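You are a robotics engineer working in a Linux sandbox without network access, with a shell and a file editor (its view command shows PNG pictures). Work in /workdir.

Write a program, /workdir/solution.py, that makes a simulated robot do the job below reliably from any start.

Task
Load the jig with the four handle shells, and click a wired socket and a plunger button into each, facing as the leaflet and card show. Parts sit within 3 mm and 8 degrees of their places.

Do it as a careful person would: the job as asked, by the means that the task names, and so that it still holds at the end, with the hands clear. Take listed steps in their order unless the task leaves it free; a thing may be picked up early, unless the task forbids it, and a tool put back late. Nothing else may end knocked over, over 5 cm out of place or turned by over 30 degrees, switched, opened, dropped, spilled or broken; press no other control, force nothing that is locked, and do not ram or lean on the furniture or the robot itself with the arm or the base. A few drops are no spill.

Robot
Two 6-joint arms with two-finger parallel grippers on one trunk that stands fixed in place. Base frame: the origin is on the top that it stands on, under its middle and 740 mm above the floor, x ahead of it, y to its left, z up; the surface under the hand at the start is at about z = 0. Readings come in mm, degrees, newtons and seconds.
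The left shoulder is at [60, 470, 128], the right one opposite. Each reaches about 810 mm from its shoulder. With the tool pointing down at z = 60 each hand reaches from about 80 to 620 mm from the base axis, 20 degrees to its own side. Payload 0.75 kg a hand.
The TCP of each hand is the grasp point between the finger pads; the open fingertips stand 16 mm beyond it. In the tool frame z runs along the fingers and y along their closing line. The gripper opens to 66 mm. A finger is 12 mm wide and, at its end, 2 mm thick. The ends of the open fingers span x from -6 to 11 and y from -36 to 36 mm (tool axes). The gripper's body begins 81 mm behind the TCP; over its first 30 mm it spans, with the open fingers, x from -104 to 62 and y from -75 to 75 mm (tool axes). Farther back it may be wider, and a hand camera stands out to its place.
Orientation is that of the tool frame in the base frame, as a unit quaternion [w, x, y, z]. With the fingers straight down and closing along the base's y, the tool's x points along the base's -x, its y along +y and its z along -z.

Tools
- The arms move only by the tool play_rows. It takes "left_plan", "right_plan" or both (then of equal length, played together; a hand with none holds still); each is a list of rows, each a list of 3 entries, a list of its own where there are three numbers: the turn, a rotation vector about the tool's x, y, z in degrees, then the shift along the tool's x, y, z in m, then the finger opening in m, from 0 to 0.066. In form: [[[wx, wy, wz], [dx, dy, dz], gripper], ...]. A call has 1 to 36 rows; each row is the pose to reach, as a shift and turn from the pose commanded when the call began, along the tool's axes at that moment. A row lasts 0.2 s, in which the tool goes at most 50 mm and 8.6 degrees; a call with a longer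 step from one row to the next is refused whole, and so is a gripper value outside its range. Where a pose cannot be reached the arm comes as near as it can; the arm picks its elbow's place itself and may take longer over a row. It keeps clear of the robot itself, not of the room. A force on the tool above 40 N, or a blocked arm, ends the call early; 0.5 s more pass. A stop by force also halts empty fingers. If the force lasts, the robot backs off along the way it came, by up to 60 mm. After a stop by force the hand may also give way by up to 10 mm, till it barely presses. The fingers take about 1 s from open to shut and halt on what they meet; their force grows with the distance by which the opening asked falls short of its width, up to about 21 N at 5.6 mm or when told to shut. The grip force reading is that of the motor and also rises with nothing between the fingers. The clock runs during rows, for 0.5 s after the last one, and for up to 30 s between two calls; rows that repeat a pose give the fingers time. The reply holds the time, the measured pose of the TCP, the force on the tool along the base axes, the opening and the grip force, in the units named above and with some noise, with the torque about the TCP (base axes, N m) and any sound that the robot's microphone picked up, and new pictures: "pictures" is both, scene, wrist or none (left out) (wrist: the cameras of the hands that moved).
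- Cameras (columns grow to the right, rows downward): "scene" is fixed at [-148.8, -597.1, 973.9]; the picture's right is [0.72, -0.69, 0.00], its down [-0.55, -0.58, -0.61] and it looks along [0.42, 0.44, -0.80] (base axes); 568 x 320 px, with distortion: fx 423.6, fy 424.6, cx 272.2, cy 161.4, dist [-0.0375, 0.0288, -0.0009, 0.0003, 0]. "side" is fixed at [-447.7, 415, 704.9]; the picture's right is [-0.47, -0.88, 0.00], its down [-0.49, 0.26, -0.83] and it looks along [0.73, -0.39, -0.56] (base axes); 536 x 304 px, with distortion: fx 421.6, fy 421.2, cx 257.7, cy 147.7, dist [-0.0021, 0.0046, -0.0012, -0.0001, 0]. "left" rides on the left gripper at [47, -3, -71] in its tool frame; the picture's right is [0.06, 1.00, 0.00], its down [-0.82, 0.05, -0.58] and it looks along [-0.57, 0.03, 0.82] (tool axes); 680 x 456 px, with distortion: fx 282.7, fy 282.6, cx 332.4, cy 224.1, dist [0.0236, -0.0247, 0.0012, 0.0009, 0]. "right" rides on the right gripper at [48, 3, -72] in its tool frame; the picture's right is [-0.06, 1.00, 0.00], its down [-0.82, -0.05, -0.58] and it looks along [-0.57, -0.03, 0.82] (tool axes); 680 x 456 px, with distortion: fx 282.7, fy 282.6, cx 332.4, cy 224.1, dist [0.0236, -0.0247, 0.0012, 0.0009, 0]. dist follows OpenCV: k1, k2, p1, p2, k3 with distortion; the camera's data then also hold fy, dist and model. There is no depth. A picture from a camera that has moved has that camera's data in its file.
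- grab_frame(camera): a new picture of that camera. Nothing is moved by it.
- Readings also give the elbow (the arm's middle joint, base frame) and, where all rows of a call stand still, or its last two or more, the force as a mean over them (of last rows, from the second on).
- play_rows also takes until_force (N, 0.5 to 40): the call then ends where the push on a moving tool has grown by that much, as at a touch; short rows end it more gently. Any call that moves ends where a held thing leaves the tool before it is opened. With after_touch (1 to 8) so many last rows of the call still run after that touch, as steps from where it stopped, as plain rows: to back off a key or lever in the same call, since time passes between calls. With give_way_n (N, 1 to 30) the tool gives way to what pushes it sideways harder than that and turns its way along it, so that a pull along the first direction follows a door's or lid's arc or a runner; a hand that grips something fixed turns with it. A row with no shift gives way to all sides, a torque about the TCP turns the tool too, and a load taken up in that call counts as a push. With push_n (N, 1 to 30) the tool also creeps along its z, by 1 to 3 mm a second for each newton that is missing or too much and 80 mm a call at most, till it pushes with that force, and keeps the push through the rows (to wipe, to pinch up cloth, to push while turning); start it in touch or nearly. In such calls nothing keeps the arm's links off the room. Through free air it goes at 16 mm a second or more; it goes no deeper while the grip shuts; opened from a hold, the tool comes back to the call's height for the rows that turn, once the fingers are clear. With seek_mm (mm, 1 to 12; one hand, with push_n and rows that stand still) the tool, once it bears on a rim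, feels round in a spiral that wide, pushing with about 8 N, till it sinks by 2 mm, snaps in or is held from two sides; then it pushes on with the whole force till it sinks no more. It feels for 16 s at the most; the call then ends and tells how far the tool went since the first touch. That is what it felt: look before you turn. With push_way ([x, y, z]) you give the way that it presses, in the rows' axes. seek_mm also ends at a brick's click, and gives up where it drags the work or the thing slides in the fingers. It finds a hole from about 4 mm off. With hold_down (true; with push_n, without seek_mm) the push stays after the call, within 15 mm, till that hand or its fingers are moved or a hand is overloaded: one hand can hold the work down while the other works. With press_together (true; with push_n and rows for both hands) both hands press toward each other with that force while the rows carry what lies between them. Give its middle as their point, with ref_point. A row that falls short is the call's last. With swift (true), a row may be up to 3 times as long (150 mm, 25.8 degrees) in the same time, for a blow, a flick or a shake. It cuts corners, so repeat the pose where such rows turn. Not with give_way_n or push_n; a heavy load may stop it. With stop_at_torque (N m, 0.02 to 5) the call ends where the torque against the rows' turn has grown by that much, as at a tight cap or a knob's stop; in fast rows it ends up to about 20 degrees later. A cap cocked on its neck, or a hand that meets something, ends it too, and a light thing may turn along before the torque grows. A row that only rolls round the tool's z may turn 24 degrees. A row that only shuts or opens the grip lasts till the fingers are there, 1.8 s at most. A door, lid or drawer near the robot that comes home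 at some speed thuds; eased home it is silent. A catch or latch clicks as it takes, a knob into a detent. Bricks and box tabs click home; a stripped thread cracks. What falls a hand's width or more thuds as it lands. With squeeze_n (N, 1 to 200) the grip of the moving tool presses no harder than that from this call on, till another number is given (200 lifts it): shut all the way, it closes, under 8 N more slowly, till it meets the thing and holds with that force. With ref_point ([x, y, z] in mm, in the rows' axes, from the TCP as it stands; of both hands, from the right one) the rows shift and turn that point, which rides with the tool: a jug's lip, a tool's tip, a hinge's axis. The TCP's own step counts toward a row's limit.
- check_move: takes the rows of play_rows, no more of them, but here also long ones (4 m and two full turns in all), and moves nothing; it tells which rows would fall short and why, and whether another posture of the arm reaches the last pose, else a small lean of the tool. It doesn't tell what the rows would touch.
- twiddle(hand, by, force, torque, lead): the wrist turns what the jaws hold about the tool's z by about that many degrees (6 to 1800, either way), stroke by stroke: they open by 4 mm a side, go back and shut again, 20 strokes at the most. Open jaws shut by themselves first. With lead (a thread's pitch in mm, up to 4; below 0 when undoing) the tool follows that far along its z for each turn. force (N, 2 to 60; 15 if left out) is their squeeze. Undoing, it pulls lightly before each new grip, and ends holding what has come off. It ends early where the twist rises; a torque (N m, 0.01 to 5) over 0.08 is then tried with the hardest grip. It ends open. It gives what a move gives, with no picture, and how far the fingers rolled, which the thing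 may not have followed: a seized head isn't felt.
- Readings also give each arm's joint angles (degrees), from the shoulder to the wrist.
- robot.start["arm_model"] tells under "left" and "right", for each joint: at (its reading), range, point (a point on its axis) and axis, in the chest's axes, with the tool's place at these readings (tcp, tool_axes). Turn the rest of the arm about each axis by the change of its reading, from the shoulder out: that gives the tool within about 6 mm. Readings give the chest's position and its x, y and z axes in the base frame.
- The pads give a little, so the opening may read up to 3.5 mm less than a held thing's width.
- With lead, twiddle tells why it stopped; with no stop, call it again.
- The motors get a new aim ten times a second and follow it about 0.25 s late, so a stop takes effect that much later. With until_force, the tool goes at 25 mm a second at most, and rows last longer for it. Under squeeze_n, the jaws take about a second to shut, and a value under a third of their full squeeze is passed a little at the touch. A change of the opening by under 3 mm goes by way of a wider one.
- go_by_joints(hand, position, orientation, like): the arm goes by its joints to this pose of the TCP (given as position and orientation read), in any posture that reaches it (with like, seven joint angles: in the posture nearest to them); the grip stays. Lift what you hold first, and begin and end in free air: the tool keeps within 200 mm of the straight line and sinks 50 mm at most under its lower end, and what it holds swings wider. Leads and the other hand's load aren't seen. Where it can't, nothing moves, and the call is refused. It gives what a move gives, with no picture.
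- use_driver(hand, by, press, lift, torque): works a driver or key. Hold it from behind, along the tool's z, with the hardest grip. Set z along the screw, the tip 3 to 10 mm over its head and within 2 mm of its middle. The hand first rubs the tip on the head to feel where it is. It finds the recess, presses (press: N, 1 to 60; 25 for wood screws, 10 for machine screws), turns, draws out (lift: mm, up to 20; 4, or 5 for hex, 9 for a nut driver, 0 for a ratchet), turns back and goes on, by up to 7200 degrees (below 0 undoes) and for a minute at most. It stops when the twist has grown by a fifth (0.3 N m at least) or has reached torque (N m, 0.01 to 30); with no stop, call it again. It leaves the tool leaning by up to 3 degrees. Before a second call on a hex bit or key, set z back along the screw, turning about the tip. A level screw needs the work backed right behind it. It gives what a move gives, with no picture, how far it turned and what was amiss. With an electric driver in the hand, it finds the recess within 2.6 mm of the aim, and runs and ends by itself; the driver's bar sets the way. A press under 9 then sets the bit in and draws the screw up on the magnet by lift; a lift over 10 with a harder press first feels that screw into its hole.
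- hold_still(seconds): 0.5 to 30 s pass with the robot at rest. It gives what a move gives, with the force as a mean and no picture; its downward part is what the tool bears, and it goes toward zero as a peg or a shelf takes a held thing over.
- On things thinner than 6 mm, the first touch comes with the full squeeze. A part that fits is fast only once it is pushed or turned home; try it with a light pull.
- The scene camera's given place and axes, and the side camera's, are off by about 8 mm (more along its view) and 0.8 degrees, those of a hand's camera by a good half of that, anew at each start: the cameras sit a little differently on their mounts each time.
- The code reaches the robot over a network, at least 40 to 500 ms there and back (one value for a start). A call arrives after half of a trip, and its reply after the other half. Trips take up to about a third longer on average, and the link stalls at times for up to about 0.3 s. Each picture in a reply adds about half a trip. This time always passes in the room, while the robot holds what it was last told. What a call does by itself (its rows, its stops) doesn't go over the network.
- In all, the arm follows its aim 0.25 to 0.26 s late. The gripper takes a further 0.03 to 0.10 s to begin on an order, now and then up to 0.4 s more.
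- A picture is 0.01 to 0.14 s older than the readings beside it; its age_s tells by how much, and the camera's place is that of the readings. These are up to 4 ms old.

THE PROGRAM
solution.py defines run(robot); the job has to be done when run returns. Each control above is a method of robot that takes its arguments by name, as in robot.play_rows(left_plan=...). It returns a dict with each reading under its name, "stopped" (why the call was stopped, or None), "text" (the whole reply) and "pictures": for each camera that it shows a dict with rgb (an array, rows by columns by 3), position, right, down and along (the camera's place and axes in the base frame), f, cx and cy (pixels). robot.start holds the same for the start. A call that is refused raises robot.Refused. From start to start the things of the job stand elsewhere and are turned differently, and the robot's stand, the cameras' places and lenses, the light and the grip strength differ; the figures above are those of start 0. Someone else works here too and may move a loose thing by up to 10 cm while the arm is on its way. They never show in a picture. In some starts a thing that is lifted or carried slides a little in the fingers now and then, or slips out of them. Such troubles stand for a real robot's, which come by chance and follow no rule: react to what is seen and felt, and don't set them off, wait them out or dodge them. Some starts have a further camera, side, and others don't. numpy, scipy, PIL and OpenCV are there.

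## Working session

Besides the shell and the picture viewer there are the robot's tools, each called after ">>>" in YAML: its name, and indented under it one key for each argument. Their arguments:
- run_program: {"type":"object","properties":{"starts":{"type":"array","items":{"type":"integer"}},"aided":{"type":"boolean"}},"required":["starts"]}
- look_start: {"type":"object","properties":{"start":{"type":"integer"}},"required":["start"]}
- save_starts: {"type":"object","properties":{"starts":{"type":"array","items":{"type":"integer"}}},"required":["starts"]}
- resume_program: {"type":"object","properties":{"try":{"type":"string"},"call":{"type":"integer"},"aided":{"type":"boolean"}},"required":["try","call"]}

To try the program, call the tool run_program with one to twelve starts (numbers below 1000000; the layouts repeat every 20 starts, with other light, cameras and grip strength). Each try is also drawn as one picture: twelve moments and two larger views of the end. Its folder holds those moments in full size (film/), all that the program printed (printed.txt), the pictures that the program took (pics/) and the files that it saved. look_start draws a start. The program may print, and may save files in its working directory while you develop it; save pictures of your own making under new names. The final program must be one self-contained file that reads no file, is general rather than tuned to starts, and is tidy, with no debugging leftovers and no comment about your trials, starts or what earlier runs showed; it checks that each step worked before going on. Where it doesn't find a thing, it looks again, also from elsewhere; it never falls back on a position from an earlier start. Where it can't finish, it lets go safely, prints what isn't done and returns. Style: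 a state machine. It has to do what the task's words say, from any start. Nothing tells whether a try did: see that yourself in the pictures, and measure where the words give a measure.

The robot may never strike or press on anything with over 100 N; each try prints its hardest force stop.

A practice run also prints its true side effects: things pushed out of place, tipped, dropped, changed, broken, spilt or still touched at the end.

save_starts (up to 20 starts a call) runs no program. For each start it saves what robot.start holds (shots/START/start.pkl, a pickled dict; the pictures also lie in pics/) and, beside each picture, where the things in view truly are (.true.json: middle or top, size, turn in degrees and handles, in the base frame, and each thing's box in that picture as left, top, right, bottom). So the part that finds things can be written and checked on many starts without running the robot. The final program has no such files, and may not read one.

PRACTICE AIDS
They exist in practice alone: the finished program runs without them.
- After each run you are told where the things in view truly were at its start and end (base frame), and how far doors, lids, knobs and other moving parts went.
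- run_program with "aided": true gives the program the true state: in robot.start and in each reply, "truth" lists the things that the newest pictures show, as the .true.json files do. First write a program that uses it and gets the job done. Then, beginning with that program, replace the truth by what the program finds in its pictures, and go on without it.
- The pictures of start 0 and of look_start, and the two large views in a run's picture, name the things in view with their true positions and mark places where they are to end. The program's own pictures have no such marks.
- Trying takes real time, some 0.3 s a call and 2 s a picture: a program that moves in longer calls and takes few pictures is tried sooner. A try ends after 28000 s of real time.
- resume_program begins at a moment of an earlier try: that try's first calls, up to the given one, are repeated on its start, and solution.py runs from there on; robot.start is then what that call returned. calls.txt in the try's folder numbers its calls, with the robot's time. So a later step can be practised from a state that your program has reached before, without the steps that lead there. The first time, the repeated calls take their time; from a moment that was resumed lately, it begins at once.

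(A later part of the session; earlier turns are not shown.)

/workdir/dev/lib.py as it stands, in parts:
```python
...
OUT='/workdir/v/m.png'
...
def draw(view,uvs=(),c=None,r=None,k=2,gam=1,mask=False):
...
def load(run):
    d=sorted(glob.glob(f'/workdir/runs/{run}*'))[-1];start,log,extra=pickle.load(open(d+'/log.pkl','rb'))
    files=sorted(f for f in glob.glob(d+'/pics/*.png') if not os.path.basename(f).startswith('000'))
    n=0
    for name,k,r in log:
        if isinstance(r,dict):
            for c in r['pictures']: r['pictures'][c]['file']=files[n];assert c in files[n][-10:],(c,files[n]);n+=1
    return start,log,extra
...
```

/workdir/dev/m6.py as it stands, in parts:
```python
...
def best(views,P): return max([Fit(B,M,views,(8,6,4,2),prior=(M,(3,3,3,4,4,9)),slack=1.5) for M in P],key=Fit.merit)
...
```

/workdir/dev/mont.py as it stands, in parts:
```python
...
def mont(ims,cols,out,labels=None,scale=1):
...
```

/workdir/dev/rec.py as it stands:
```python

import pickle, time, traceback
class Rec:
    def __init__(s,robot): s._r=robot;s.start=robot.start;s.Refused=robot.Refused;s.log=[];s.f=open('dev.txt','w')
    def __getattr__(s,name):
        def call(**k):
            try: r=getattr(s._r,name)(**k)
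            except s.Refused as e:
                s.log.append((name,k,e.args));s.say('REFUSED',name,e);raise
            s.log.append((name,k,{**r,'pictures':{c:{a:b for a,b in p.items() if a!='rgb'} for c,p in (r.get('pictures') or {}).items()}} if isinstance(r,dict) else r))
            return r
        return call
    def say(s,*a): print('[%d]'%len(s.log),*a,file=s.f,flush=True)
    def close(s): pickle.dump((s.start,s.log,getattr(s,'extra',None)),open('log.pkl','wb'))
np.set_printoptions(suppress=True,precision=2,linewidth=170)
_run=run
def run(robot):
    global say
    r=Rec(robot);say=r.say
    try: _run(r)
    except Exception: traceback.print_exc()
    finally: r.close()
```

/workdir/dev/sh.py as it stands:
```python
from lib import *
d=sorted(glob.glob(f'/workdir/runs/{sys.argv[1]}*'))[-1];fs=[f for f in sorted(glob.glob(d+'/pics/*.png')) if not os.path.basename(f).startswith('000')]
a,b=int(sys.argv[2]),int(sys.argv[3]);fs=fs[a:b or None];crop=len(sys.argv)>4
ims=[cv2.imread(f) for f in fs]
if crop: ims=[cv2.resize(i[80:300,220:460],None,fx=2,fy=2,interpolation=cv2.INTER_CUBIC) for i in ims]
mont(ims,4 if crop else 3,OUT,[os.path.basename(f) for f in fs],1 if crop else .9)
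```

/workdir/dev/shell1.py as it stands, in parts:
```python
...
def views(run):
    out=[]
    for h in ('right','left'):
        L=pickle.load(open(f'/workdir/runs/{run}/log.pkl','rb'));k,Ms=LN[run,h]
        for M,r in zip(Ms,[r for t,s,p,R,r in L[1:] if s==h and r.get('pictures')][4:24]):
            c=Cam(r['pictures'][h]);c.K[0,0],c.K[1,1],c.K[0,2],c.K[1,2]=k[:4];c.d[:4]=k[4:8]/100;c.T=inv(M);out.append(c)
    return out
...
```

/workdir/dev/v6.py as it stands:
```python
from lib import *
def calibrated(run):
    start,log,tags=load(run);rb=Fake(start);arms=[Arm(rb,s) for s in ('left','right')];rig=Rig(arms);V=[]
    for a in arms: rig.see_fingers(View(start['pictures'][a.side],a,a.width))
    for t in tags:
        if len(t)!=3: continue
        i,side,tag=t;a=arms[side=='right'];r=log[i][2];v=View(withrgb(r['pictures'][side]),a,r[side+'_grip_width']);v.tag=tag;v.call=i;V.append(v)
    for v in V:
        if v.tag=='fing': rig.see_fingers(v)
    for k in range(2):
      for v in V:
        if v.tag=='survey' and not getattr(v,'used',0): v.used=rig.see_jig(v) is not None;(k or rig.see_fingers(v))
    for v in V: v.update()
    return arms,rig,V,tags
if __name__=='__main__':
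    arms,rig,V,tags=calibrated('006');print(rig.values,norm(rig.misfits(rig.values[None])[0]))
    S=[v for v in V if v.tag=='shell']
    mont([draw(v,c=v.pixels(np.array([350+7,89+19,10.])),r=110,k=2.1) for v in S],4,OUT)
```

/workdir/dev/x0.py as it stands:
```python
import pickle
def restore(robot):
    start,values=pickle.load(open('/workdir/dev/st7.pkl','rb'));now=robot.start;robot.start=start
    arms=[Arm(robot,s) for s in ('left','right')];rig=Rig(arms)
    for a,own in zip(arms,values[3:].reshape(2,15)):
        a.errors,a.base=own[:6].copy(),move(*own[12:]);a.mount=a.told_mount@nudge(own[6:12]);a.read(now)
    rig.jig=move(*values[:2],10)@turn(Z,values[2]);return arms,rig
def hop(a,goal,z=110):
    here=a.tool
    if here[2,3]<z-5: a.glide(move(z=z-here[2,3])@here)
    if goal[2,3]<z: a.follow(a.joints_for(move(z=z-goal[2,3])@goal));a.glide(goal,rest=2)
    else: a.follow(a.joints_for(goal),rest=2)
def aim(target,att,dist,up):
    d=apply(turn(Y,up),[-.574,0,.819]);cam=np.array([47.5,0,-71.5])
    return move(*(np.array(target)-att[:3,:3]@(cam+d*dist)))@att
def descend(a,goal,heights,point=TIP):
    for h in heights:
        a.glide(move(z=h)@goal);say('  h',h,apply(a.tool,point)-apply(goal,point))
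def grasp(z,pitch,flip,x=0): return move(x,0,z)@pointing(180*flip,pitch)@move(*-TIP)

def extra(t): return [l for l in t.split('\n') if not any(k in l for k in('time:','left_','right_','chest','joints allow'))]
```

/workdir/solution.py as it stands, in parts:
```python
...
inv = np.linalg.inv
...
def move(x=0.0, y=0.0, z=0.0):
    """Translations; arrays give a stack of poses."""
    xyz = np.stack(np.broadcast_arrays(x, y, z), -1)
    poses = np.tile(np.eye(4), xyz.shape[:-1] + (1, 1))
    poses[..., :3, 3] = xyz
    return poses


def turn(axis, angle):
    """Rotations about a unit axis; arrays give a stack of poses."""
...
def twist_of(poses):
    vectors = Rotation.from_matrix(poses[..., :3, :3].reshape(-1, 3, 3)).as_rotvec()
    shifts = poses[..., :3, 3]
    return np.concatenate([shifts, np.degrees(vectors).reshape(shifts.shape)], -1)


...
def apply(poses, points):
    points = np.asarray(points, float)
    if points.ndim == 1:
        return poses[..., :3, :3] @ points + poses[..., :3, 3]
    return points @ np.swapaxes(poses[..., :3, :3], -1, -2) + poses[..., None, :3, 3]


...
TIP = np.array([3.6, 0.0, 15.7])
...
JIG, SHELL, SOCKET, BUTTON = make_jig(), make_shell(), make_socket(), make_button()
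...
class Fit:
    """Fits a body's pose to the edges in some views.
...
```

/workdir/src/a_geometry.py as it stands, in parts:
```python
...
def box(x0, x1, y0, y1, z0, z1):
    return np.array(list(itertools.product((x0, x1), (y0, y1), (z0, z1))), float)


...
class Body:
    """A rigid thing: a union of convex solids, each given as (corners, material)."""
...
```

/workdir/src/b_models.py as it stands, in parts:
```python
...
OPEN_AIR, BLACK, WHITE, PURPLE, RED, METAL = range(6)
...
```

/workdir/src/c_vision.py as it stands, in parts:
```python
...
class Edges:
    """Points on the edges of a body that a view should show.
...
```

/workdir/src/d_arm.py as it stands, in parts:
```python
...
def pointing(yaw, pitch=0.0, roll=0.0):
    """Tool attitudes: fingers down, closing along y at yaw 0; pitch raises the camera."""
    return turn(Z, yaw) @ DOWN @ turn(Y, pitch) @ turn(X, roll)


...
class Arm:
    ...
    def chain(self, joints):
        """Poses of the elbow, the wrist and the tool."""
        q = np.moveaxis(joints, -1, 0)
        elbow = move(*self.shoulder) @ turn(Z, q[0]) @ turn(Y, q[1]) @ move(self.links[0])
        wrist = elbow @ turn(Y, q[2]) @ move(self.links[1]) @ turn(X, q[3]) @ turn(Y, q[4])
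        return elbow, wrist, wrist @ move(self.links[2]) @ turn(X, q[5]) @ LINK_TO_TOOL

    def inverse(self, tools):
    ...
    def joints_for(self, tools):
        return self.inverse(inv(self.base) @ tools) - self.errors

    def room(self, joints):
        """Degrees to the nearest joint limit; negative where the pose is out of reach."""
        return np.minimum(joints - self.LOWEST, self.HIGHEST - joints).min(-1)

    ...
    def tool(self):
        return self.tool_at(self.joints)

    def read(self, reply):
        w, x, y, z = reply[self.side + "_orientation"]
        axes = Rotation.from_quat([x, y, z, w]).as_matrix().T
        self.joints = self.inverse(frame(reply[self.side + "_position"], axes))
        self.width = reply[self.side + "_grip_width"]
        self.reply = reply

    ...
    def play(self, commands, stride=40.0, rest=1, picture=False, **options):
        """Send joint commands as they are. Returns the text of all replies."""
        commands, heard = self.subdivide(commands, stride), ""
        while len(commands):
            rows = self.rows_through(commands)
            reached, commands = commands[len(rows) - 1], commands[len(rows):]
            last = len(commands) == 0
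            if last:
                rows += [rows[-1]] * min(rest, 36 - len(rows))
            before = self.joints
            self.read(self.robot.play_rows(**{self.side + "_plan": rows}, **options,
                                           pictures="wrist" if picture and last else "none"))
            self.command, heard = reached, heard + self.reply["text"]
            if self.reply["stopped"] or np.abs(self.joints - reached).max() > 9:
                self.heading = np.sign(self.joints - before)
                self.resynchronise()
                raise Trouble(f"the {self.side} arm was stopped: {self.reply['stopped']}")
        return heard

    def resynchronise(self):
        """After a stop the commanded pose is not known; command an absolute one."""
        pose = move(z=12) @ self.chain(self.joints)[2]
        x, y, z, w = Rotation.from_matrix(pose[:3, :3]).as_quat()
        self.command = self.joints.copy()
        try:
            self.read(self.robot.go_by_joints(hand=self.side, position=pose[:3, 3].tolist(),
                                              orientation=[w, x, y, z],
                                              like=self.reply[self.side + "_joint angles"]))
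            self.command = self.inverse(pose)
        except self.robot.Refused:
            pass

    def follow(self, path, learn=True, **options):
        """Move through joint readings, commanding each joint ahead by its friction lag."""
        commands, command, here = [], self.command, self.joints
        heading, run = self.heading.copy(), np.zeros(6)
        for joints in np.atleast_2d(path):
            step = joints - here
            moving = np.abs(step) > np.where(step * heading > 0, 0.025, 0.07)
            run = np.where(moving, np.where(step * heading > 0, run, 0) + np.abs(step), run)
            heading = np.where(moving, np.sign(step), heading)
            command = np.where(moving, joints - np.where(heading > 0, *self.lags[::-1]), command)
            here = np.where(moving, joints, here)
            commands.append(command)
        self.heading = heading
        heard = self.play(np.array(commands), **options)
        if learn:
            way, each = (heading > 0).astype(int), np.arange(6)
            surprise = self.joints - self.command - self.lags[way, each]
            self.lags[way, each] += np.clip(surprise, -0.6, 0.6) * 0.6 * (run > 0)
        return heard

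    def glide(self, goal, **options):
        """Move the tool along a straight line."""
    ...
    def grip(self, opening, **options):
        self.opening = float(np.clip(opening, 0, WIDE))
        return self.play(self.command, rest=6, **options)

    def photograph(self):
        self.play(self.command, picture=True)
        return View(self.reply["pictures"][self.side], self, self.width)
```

View /workdir/v/m.png

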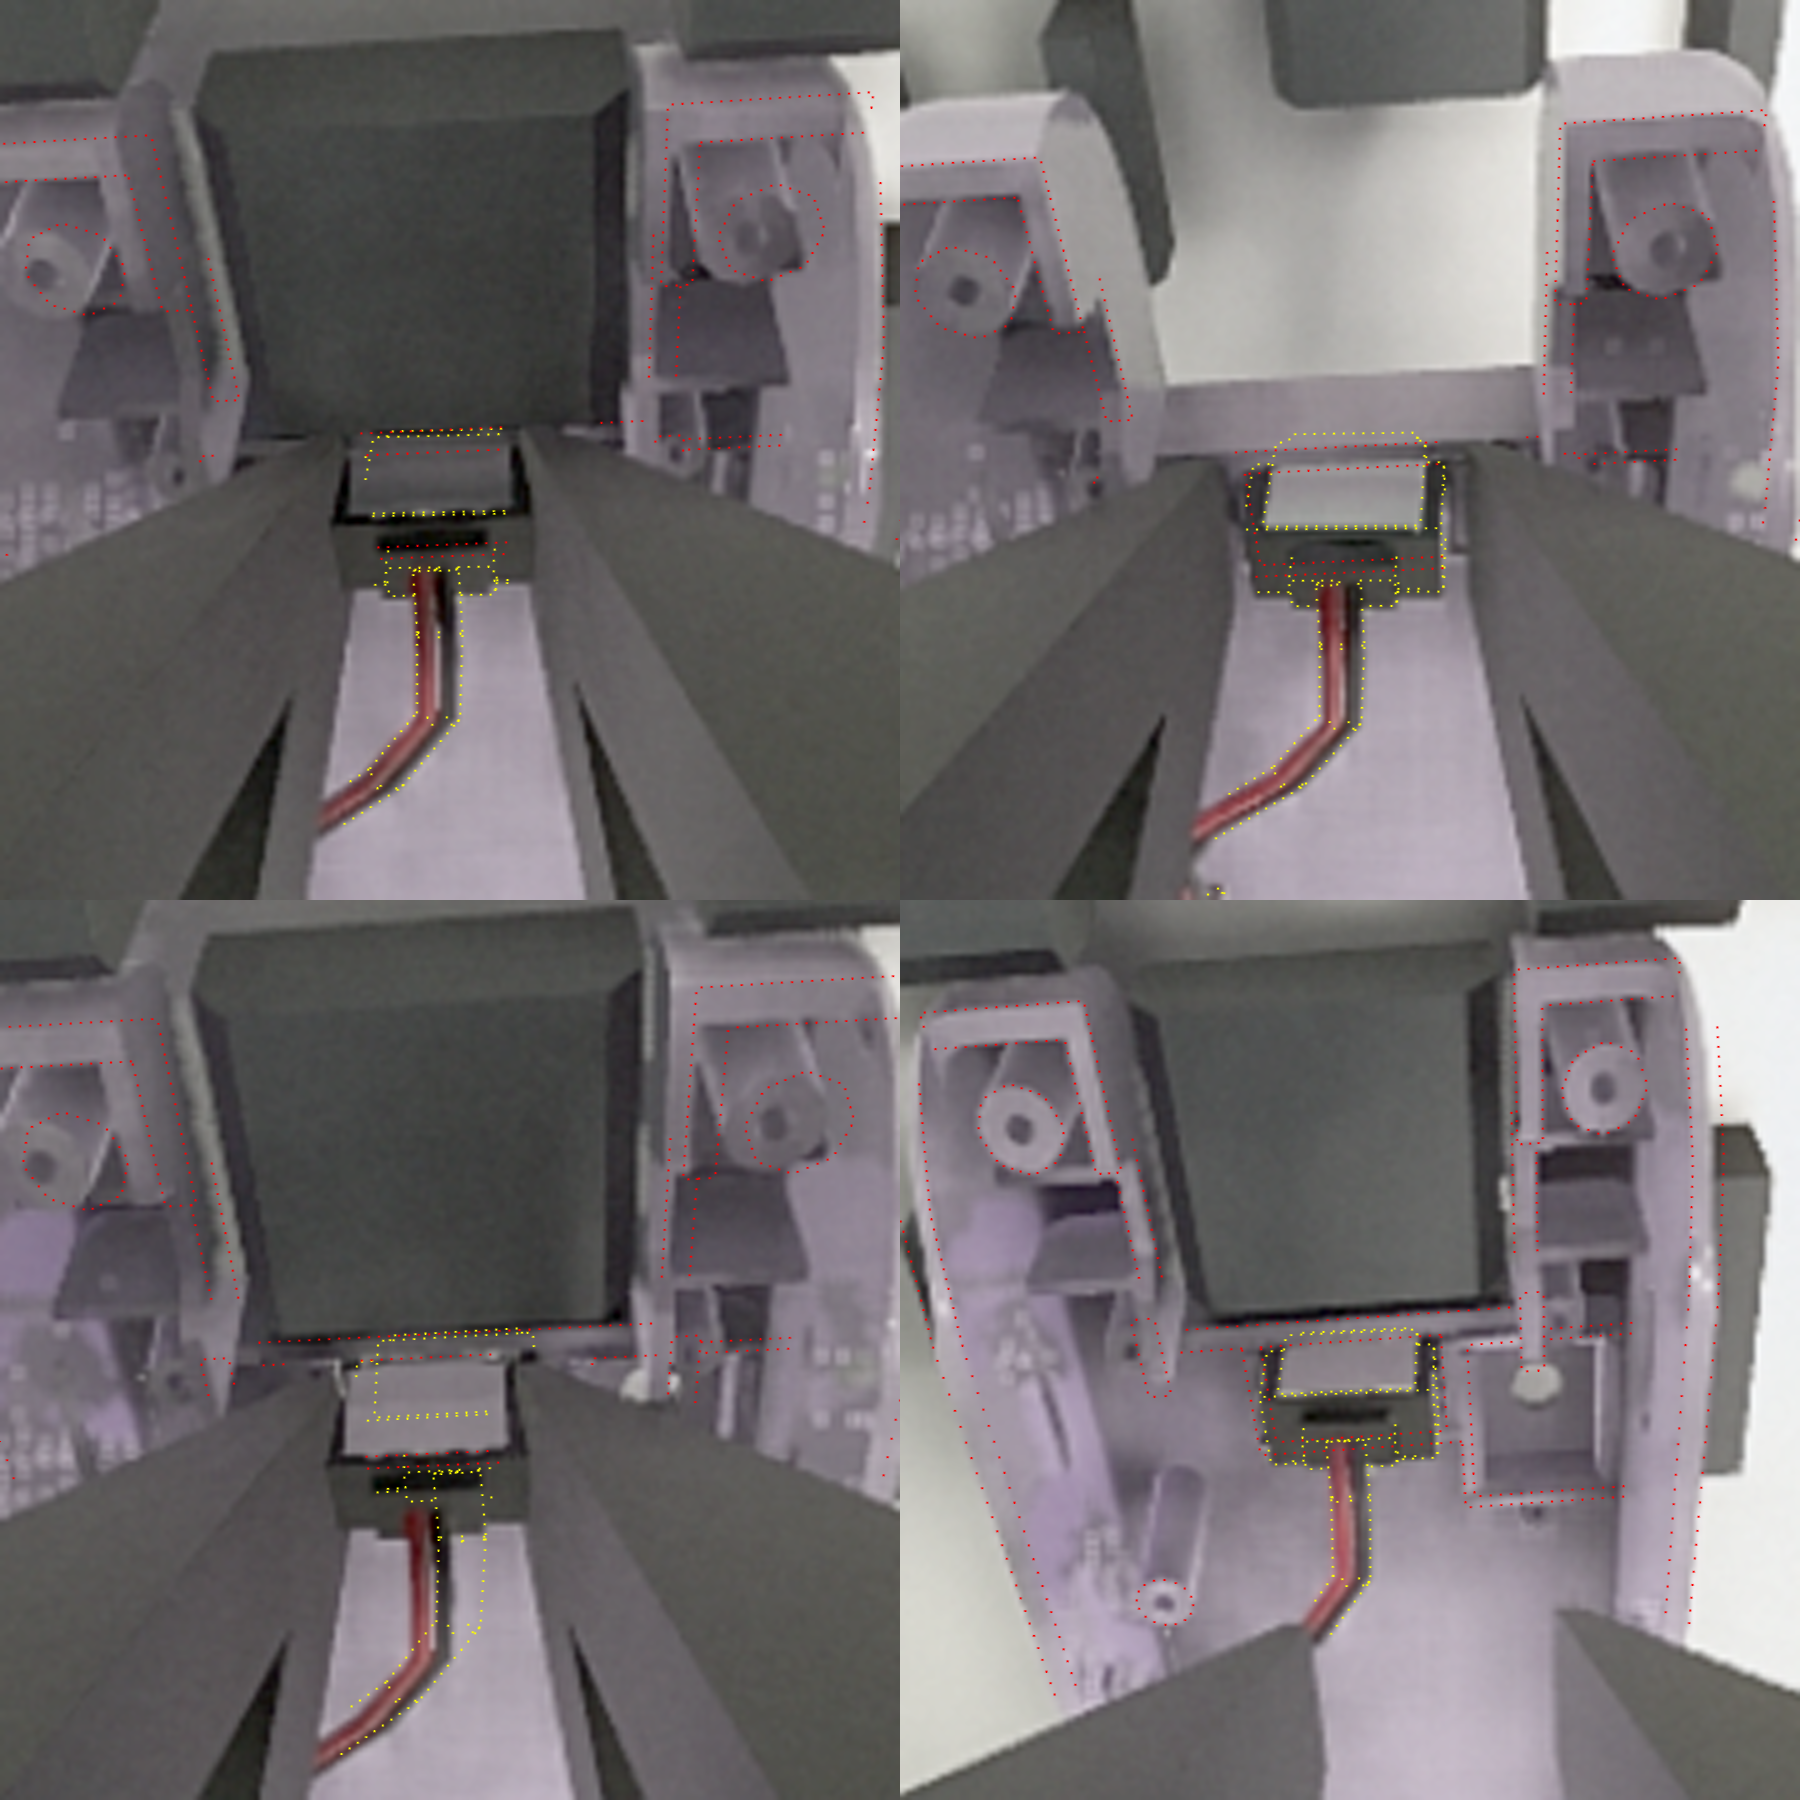

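```bash
cd /workdir; python - <<'E'
s=open('src/d_arm.py').read()
i=s.index('    def resynchronise');j=s.index('    def follow')
s=s[:i]+s[j:]
s=s.replace('''                self.heading = np.sign(self.joints - before)
                self.resynchronise()
''','''                self.command, self.heading = self.joints, np.zeros(6)
''').replace("            before = self.joints\n","")
open('src/d_arm.py','w').write(s)
E
cat > dev/x2.py <<'E'
def press(a,N,top=32):
    for k in range(14):
        F=np.array(a.reply.get(a.side+'_mean force',a.reply[a.side+'_contact_force']))
        if F[2]>top: break
        t=a.play(a.inverse(move(*(F[:2]*.3),-min(4,top+2-F[2]))@a.chain(a.command)[2]),rest=2);say('press',apply(inv(N)@a.tool,TIP),a.reply[a.side+'_mean force'],a.width,extra(t))
def run(robot):
    (L,R),rig=restore(robot);a=R;robot.extra=T=[]
    goal,held,N,a.command,a.lags,a.heading=pickle.load(open('/workdir/runs/008_start13/cp.pkl','rb'));a.opening=0
    def snap(tag):
        v=a.photograph();T.append((len(robot.log)-1,a.side,tag));return v
    def tell(tag,t): say(tag,twist_of(inv(N)@a.tool@held),a.width,a.reply['right_contact_force'],a.reply['stopped'],extra(t))
    for h in (20,14,10,7,4,1,-1): tell(h,a.glide(move(0,0,h)@goal,learn=h>5))
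    tell('open',a.grip(14.2));a.glide(move(z=22)@a.tool);snap('after');a.grip(0)
    G=N@grasp(12.2,0,1,-.7);a.glide(move(z=25)@G);descend(a,G,(15,10,6,3,1));press(a,N)
    a.glide(move(z=20)@a.tool);snap('after');a.grip(60)
    P=move(352,-38,0)@turn(Z,121);views=[]
    for yaw in (20,100):
        hop(a,aim(apply(P,[0,0,10]),pointing(yaw,0),135,15));views.append(snap('but'))
    f=max([Fit(BUTTON,move(x,y)@P,views,(6,4,2,1.5),step=2.5,prior=(move(x,y)@P,(4,4,1,1,1,5))) for x in (-4,-2,0,2,4) for y in (-4,-2,0,2,4)],key=Fit.merit);say('button',f.score,twist_of(inv(P)@f.pose));P=f.pose
    N=N@move(19.9-23.85,-13.55,0);best=None
    for flip in (0,1):
        G=move(0,1.5,0)@turn(Z,90)@grasp(12,(15,-15)[flip],flip);r=min(a.room(a.joints_for(P@G)),a.room(a.joints_for(N@G)));say(flip,r,G[:3,3])
        if best is None or r>best[0]: best=r,G
    G=best[1];a.grip(24);hop(a,move(z=30)@P@G);descend(a,P@G,(18,12,7,3,0));v=snap('pre')
    f=Fit(BUTTON,P,[v],(4,2,1.5),step=2.5,prior=(P,(1,1,1,2,2,2)));say('pre',f.score,twist_of(inv(P)@f.pose))
    held=inv(a.tool)@P;a.grip(0);say('width',a.width);a.glide(move(z=60)@a.tool)
    hop(a,move(z=30)@N@inv(held));v=snap('over')
    f=Fit(BUTTON,a.tool@held,[v],(8,5,3,2,1.5),step=2.5,prior=(a.tool@held,(1.5,1,1,3,3,3)));say('held',f.score,twist_of(inv(a.tool@held)@f.pose));held=inv(a.tool)@f.pose
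    S=N@move(-19.9,13.55,-1.8);f=Fit(SHELL,S,[v],(5,3,2,1.5),select=lambda e:(e.outward[:,2]>.5)&(e.points[:,2]>4),prior=(S,(1,1,.2,.1,.1,.5)));say('shell',f.score,twist_of(inv(S)@f.pose));N=f.pose@move(19.9,-13.55,1.8)
    goal=N@inv(held);say('CHECKPOINT');pickle.dump((goal,held,N,a.command,a.lags,a.heading),open('cp.pkl','wb'))
    for h in (20,14,10,7,5,3,1,-1): tell(h,a.glide(move(0,0,h)@goal,learn=h>4))
    press(a,N);tell('pressed','');snap('in');tell('up',a.glide(move(z=1)@a.tool));a.grip(13);a.glide(move(z=25)@a.tool);snap('after');a.glide(move(z=25)@a.tool);a.grip(60);snap('after')
E
cat src/[a-y]_*.py dev/x0.py dev/x2.py dev/rec.py > solution.py
```

```text
(no output)
```

>>> resume_program:
  try: "008_start13"
  call: 353

```text
start 13: the program ran to its end; ended at 626 s after 66 calls; force stops 1, the hardest at 40 N; side effects: jig usb1 is still touched; jig key3 is still touched; picture: runs/010_start13/film.png
truly, at the start (base frame, mm): handle shell middle [28.0, 189.0, 14.0], turned 105.0 degrees; handle shell middle [223.0, 282.0, 24.0], turned -91.0 degrees; handle shell middle [291.0, 278.0, 24.0], turned -86.0 degrees; handle shell middle [350.0, 89.0, 14.0], turned 70.0 degrees; wired socket middle [127.0, -110.0, 2.0], turned -100.0 degrees; plunger button middle [368.0, -261.0, 10.0], turned -134.0 degrees; wired socket middle [332.0, -103.0, 2.0], turned -75.0 degrees; plunger button middle [354.0, -221.0, 10.0], turned 97.0 degrees; wired socket middle [191.0, -353.0, 2.0], turned 58.0 degrees; plunger button middle [314.0, -330.0, 4.0], turned -44.0 degrees; wired socket middle [123.0, -262.0, 2.0], turned -159.0 degrees; plunger button middle [352.0, -38.0, 10.0], turned 121.0 degrees; leaflet middle [529.0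, 31.0, 133.0], turned -85.0 degrees; long parts block middle [238.0, -243.0, 14.0], turned -101.0 degrees; detail card middle [533.0, -390.0, 133.0], turned -86.0 degrees; narrow foam tray middle [257.0, 280.0, 8.0], turned -88.0 degrees
truly, at the end (base frame, mm): handle shell middle [218.0, 42.0, 24.0], turned 0.0 degrees; handle shell middle [223.0, 282.0, 24.0], turned -91.0 degrees; handle shell middle [291.0, 278.0, 24.0], turned -86.0 degrees; handle shell middle [350.0, 89.0, 14.0], turned 70.0 degrees; wired socket middle [127.0, -110.0, 2.0], turned -100.0 degrees; wired socket middle [228.0, 46.0, 20.0], turned -2.0 degrees; plunger button middle [354.0, -221.0, 10.0], turned 97.0 degrees; wired socket middle [191.0, -353.0, 2.0], turned 58.0 degrees; plunger button middle [314.0, -330.0, 4.0], turned -44.0 degrees; wired socket middle [123.0, -262.0, 2.0], turned -159.0 degrees; plunger button middle [238.0, 29.0, 22.0], turned 1.0 degrees; narrow foam tray middle [257.0, 280.0, 8.0], turned -88.0 degrees; long parts block middle [238.0, -243.0, 14.0], turned -101.0 degrees; leaflet middle [529.0, 31.0, 133.0], turned -85.0 degrees
Traceback (most recent call last):
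  File "solution.py", line 891, in run
    try: _run(r)
         ~~~~^^^
  File "solution.py", line 871, in run
    press(a,N);tell('pressed','');snap('in');tell('up',a.glide(move(z=1)@a.tool));a.grip(13);a.glide(move(z=25)@a.tool);snap('after');a.glide(move(z=25)@a.tool);a.grip(60);snap('after')
    ~~~~~^^^^^
  File "solution.py", line 844, in press
    t=a.play(a.inverse(move(*(F[:2]*.3),-min(4,top+2-F[2]))@a.chain(a.command)[2]),rest=2);say('press',apply(inv(N)@a.tool,TIP),a.reply[a.side+'_mean force'],a.width,extra(t))
  File "solution.py", line 608, in play
    raise Trouble(f"the {self.side} arm was stopped: {self.reply['stopped']}")
<run_path>.Trouble: the right arm was stopped: stopped in row 3 (right hand): the force on the tool passed its limit at 40 N (the readings are from after the stop); the commanded pose is now the measured one
```

```bash
cd /workdir; cat runs/010_start13/dev.txt runs/010_start13/printed.txt; cd dev; python sh.py 010 -9 0 c
```

```text
[1] 20 [ 0.11  0.42 21.65 -0.18 -0.04 -0.02] 10.9 [-3.4, -6.4, 2.3] None []
[2] 14 [ 0.97  1.41 17.13  0.04 -0.17 -0.07] 10.9 [2.2, 6.8, 5.4] None []
[3] 10 [ 1.03  1.01 10.26  0.41  0.05 -0.05] 10.9 [3.5, 8.5, 4.9] None []
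[4] 7 [ 0.11  0.48  8.35  0.06  0.06 -0.02] 10.9 [0.3, -1.2, 3.3] None []
[5] 4 [0.32 0.61 5.95 0.12 0.05 0.43] 10.9 [2.3, 6.8, 5.7] None []
[6] 1 [ 0.7  -0.06  2.32 -0.06 -0.17 -0.04] 10.9 [3.5, 5.6, 5.5] None []
[7] -1 [ 0.82  0.54  1.12  0.18 -0.18  0.04] 10.9 [4.0, 6.3, 9.6] None []
[8] open [ 0.83  1.08  1.92  0.3  -0.19  0.03] 13.9 [-3.5, -8.5, -1.7] None []
[13]   h 15 [ 0.94 -0.51 16.35]
[14]   h 10 [-0.25 -0.24 11.37]
[15]   h 6 [-0.04  0.2   6.46]
[16]   h 3 [0.07 0.   3.66]
[17]   h 1 [-0.76 -0.27  0.36]
[18] press [-1.28 -0.99  9.95] [5.33, 14.99, 8.96] 0.0 ['heard: snap']
[19] press [-1.16  0.08 10.05] [-6.42, -20.6, 5.58] 0.0 []
[20] press [-1.21 -0.23  9.93] [5.3, 16.24, 15.32] 0.0 []
[21] press [-1.05  0.15  9.94] [-8.34, -24.53, 11.85] 0.0 []
[22] press [-1.12 -0.18 10.24] [4.0, 13.94, 19.62] 0.0 []
[23] press [-1.11  0.02 10.24] [-6.25, -19.83, 16.9] 0.0 []
[24] press [-1.06 -0.13 10.13] [4.45, 12.32, 24.68] 0.0 []
[25] press [-0.96 -0.03 10.23] [-4.79, -15.29, 22.59] 0.0 []
[26] press [-0.94  0.04 10.13] [3.17, 9.9, 33.26] 0.0 []
[38] button 0.7437628130435888 [1.41 2.15 0.35 0.33 0.01 0.08]
[38] 0 7.3811317806620345 [ 0.    9.04 26.23]
[38] 1 7.44627813250861 [ 0.    2.09 28.1 ]
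[43]   h 18 [ 0.55  0.42 19.97]
[44]   h 12 [ 0.3  -0.04 12.78]
[45]   h 7 [0.8  0.2  6.88]
[46]   h 3 [ 0.32 -0.27  1.98]
[47]   h 0 [ 0.14 -0.09  0.69]
[48] pre 0.6576897781215674 [ 0.05 -0.29 -0.31 -0.36  0.03  0.16]
[49] width 8.2
[55] held 0.5831747664364342 [-0.52 -1.31 -0.06 -0.03 -0.26 -0.2 ]
[55] shell 0.37269586522438275 [ 0.15 -0.35 -0.23  0.01 -0.02  0.04]
[55] CHECKPOINT
[56] 20 [-1.44  0.89 20.92 -0.07 -0.13  0.3 ] 8.2 [9.8, 32.3, 3.0] None []
[57] 14 [ 1.92  0.25 14.75  0.2   0.22 -0.12] 8.2 [8.7, 30.0, 1.8] None []
[58] 10 [ 1.66 -0.12  9.59 -0.08 -0.33 -0.  ] 8.2 [9.8, 30.1, 2.1] None []
[59] 7 [-0.39  0.71  8.39 -0.01 -0.43 -0.17] 8.2 [1.5, 4.7, -2.4] None []
[60] 5 [-1.35  1.31  6.04  0.34  0.05 -0.17] 8.2 [8.2, 28.5, 1.8] None []
[61] 3 [-0.46 -0.97  0.85 -0.22  0.05  0.29] 8.2 [2.4, 10.2, 7.4] None []
[62] 1 [-0.24  0.79  0.03  0.1   0.02  0.13] 8.2 [-1.9, -6.8, 4.0] None ['heard: snap']
[63] -1 [-0.42  0.11  0.01  0.34 -0.07  0.12] 8.2 [9.6, 32.2, 2.2] None []
[64] press [ 2.76 11.41 25.83] [-11.69, -34.76, 0.67] 8.2 []
[65] press [ 0.83  5.1  11.24] [8.22, 28.8, 6.51] 8.2 []
Traceback (most recent call last):
  File "solution.py", line 891, in run
    try: _run(r)
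         ~~~~^^^
  File "solution.py", line 871, in run
    press(a,N);tell('pressed','');snap('in');tell('up',a.glide(move(z=1)@a.tool));a.grip(13);a.glide(move(z=25)@a.tool);snap('after');a.glide(move(z=25)@a.tool);a.grip(60);snap('after')
    ~~~~~^^^^^
  File "solution.py", line 844, in press
    t=a.play(a.inverse(move(*(F[:2]*.3),-min(4,top+2-F[2]))@a.chain(a.command)[2]),rest=2);say('press',apply(inv(N)@a.tool,TIP),a.reply[a.side+'_mean force'],a.width,extra(t))
  File "solution.py", line 608, in play
    raise Trouble(f"the {self.side} arm was stopped: {self.reply['stopped']}")
<run_path>.Trouble: the right arm was stopped: stopped in row 3 (right hand): the force on the tool passed its limit at 40 N (the readings are from after the stop); the commanded pose is now the measured one
```

View /workdir/v/m.png

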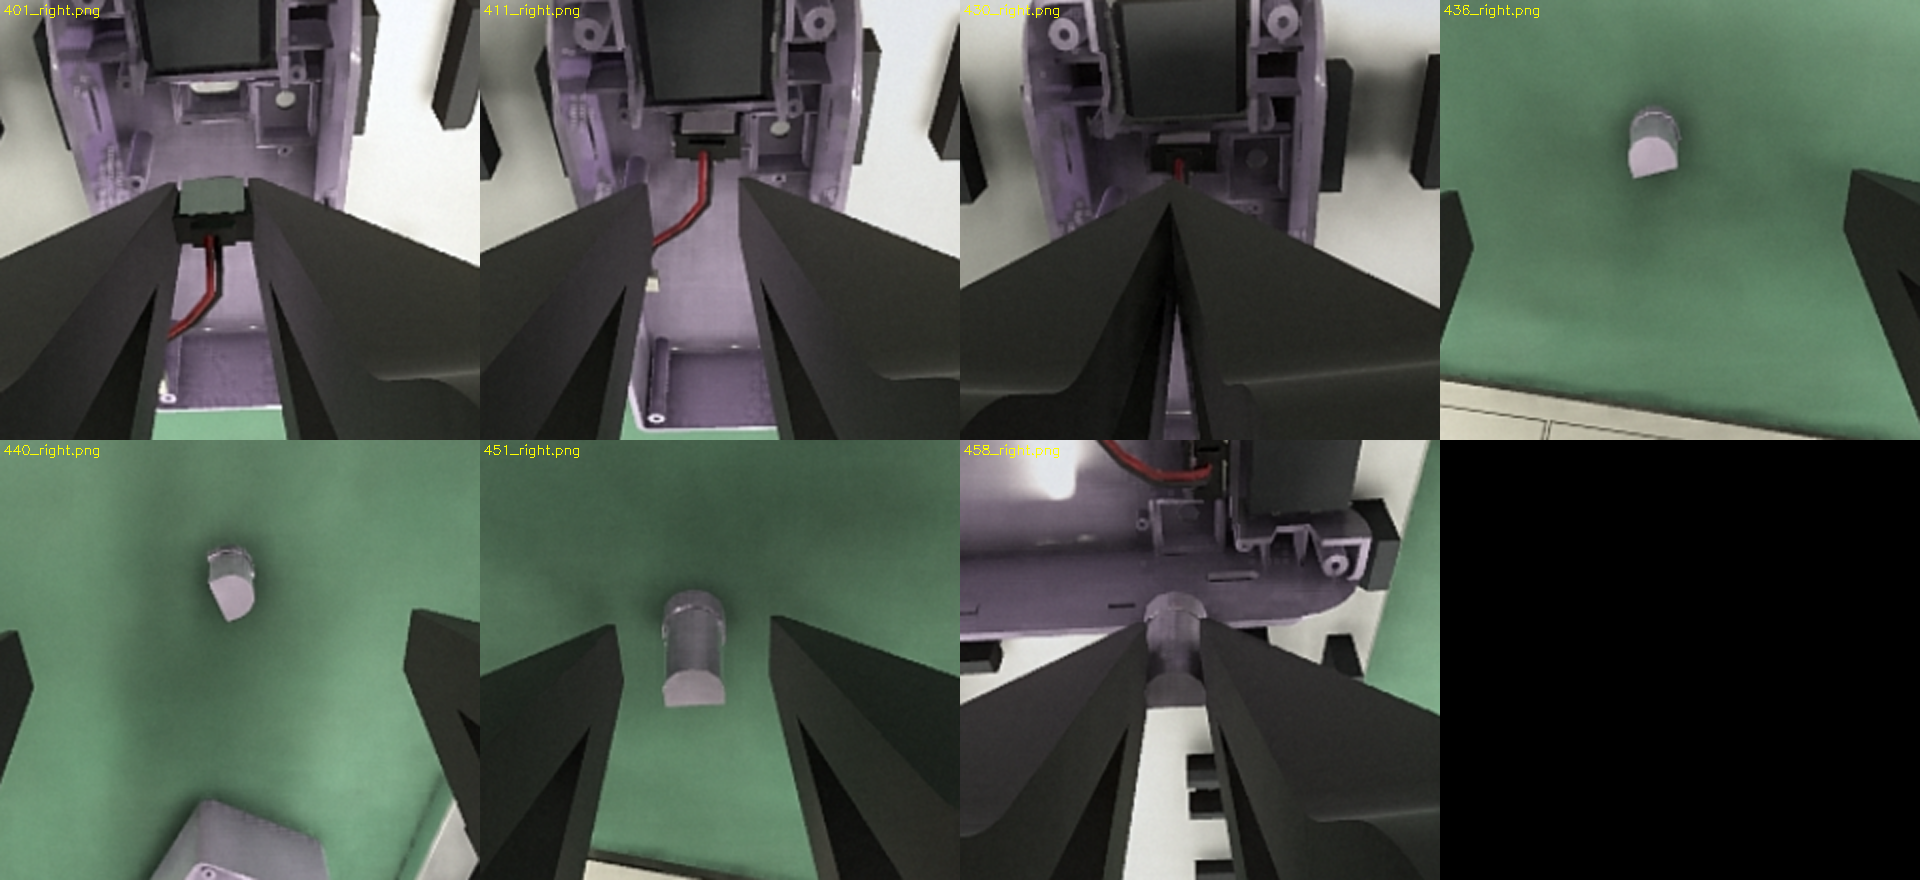

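```bash
cd /workdir/dev; cat > h1.py <<'E'
from v6 import *
arms,rig,V,tags=calibrated('006');H=[v for v in V if v.tag=='hand'];tools=[t[1] for t in tags if t[0]=='tool'];print(len(H),len(tools),[t[0] if isinstance(t[0],str) else t[2] for t in tags][-14:])
ims=[]
B=Body([(box(-29,29,-75,75,-111,-81),BLACK),(box(30,62,-17,17,-100,-60),BLACK),(box(-104,-25,-25,25,-150,-95),BLACK),(box(-35,35,-35,35,-215,-111),BLACK)])
for k,v in enumerate(H):
    T=tools[min(len(tools)-1,k*len(tools)//len(H))]
    ims.append(draw(v,[Edges(B,T,v,step=5).pixels],k=1.4,gam=.6))
mont(ims[:6],2,OUT)
E
python h1.py
```

```text
6 6 ['lying', 'lying', 'hand', 'tool', 'hand', 'tool', 'hand', 'tool', 'hand', 'tool', 'hand', 'tool', 'hand', 'tool']
```

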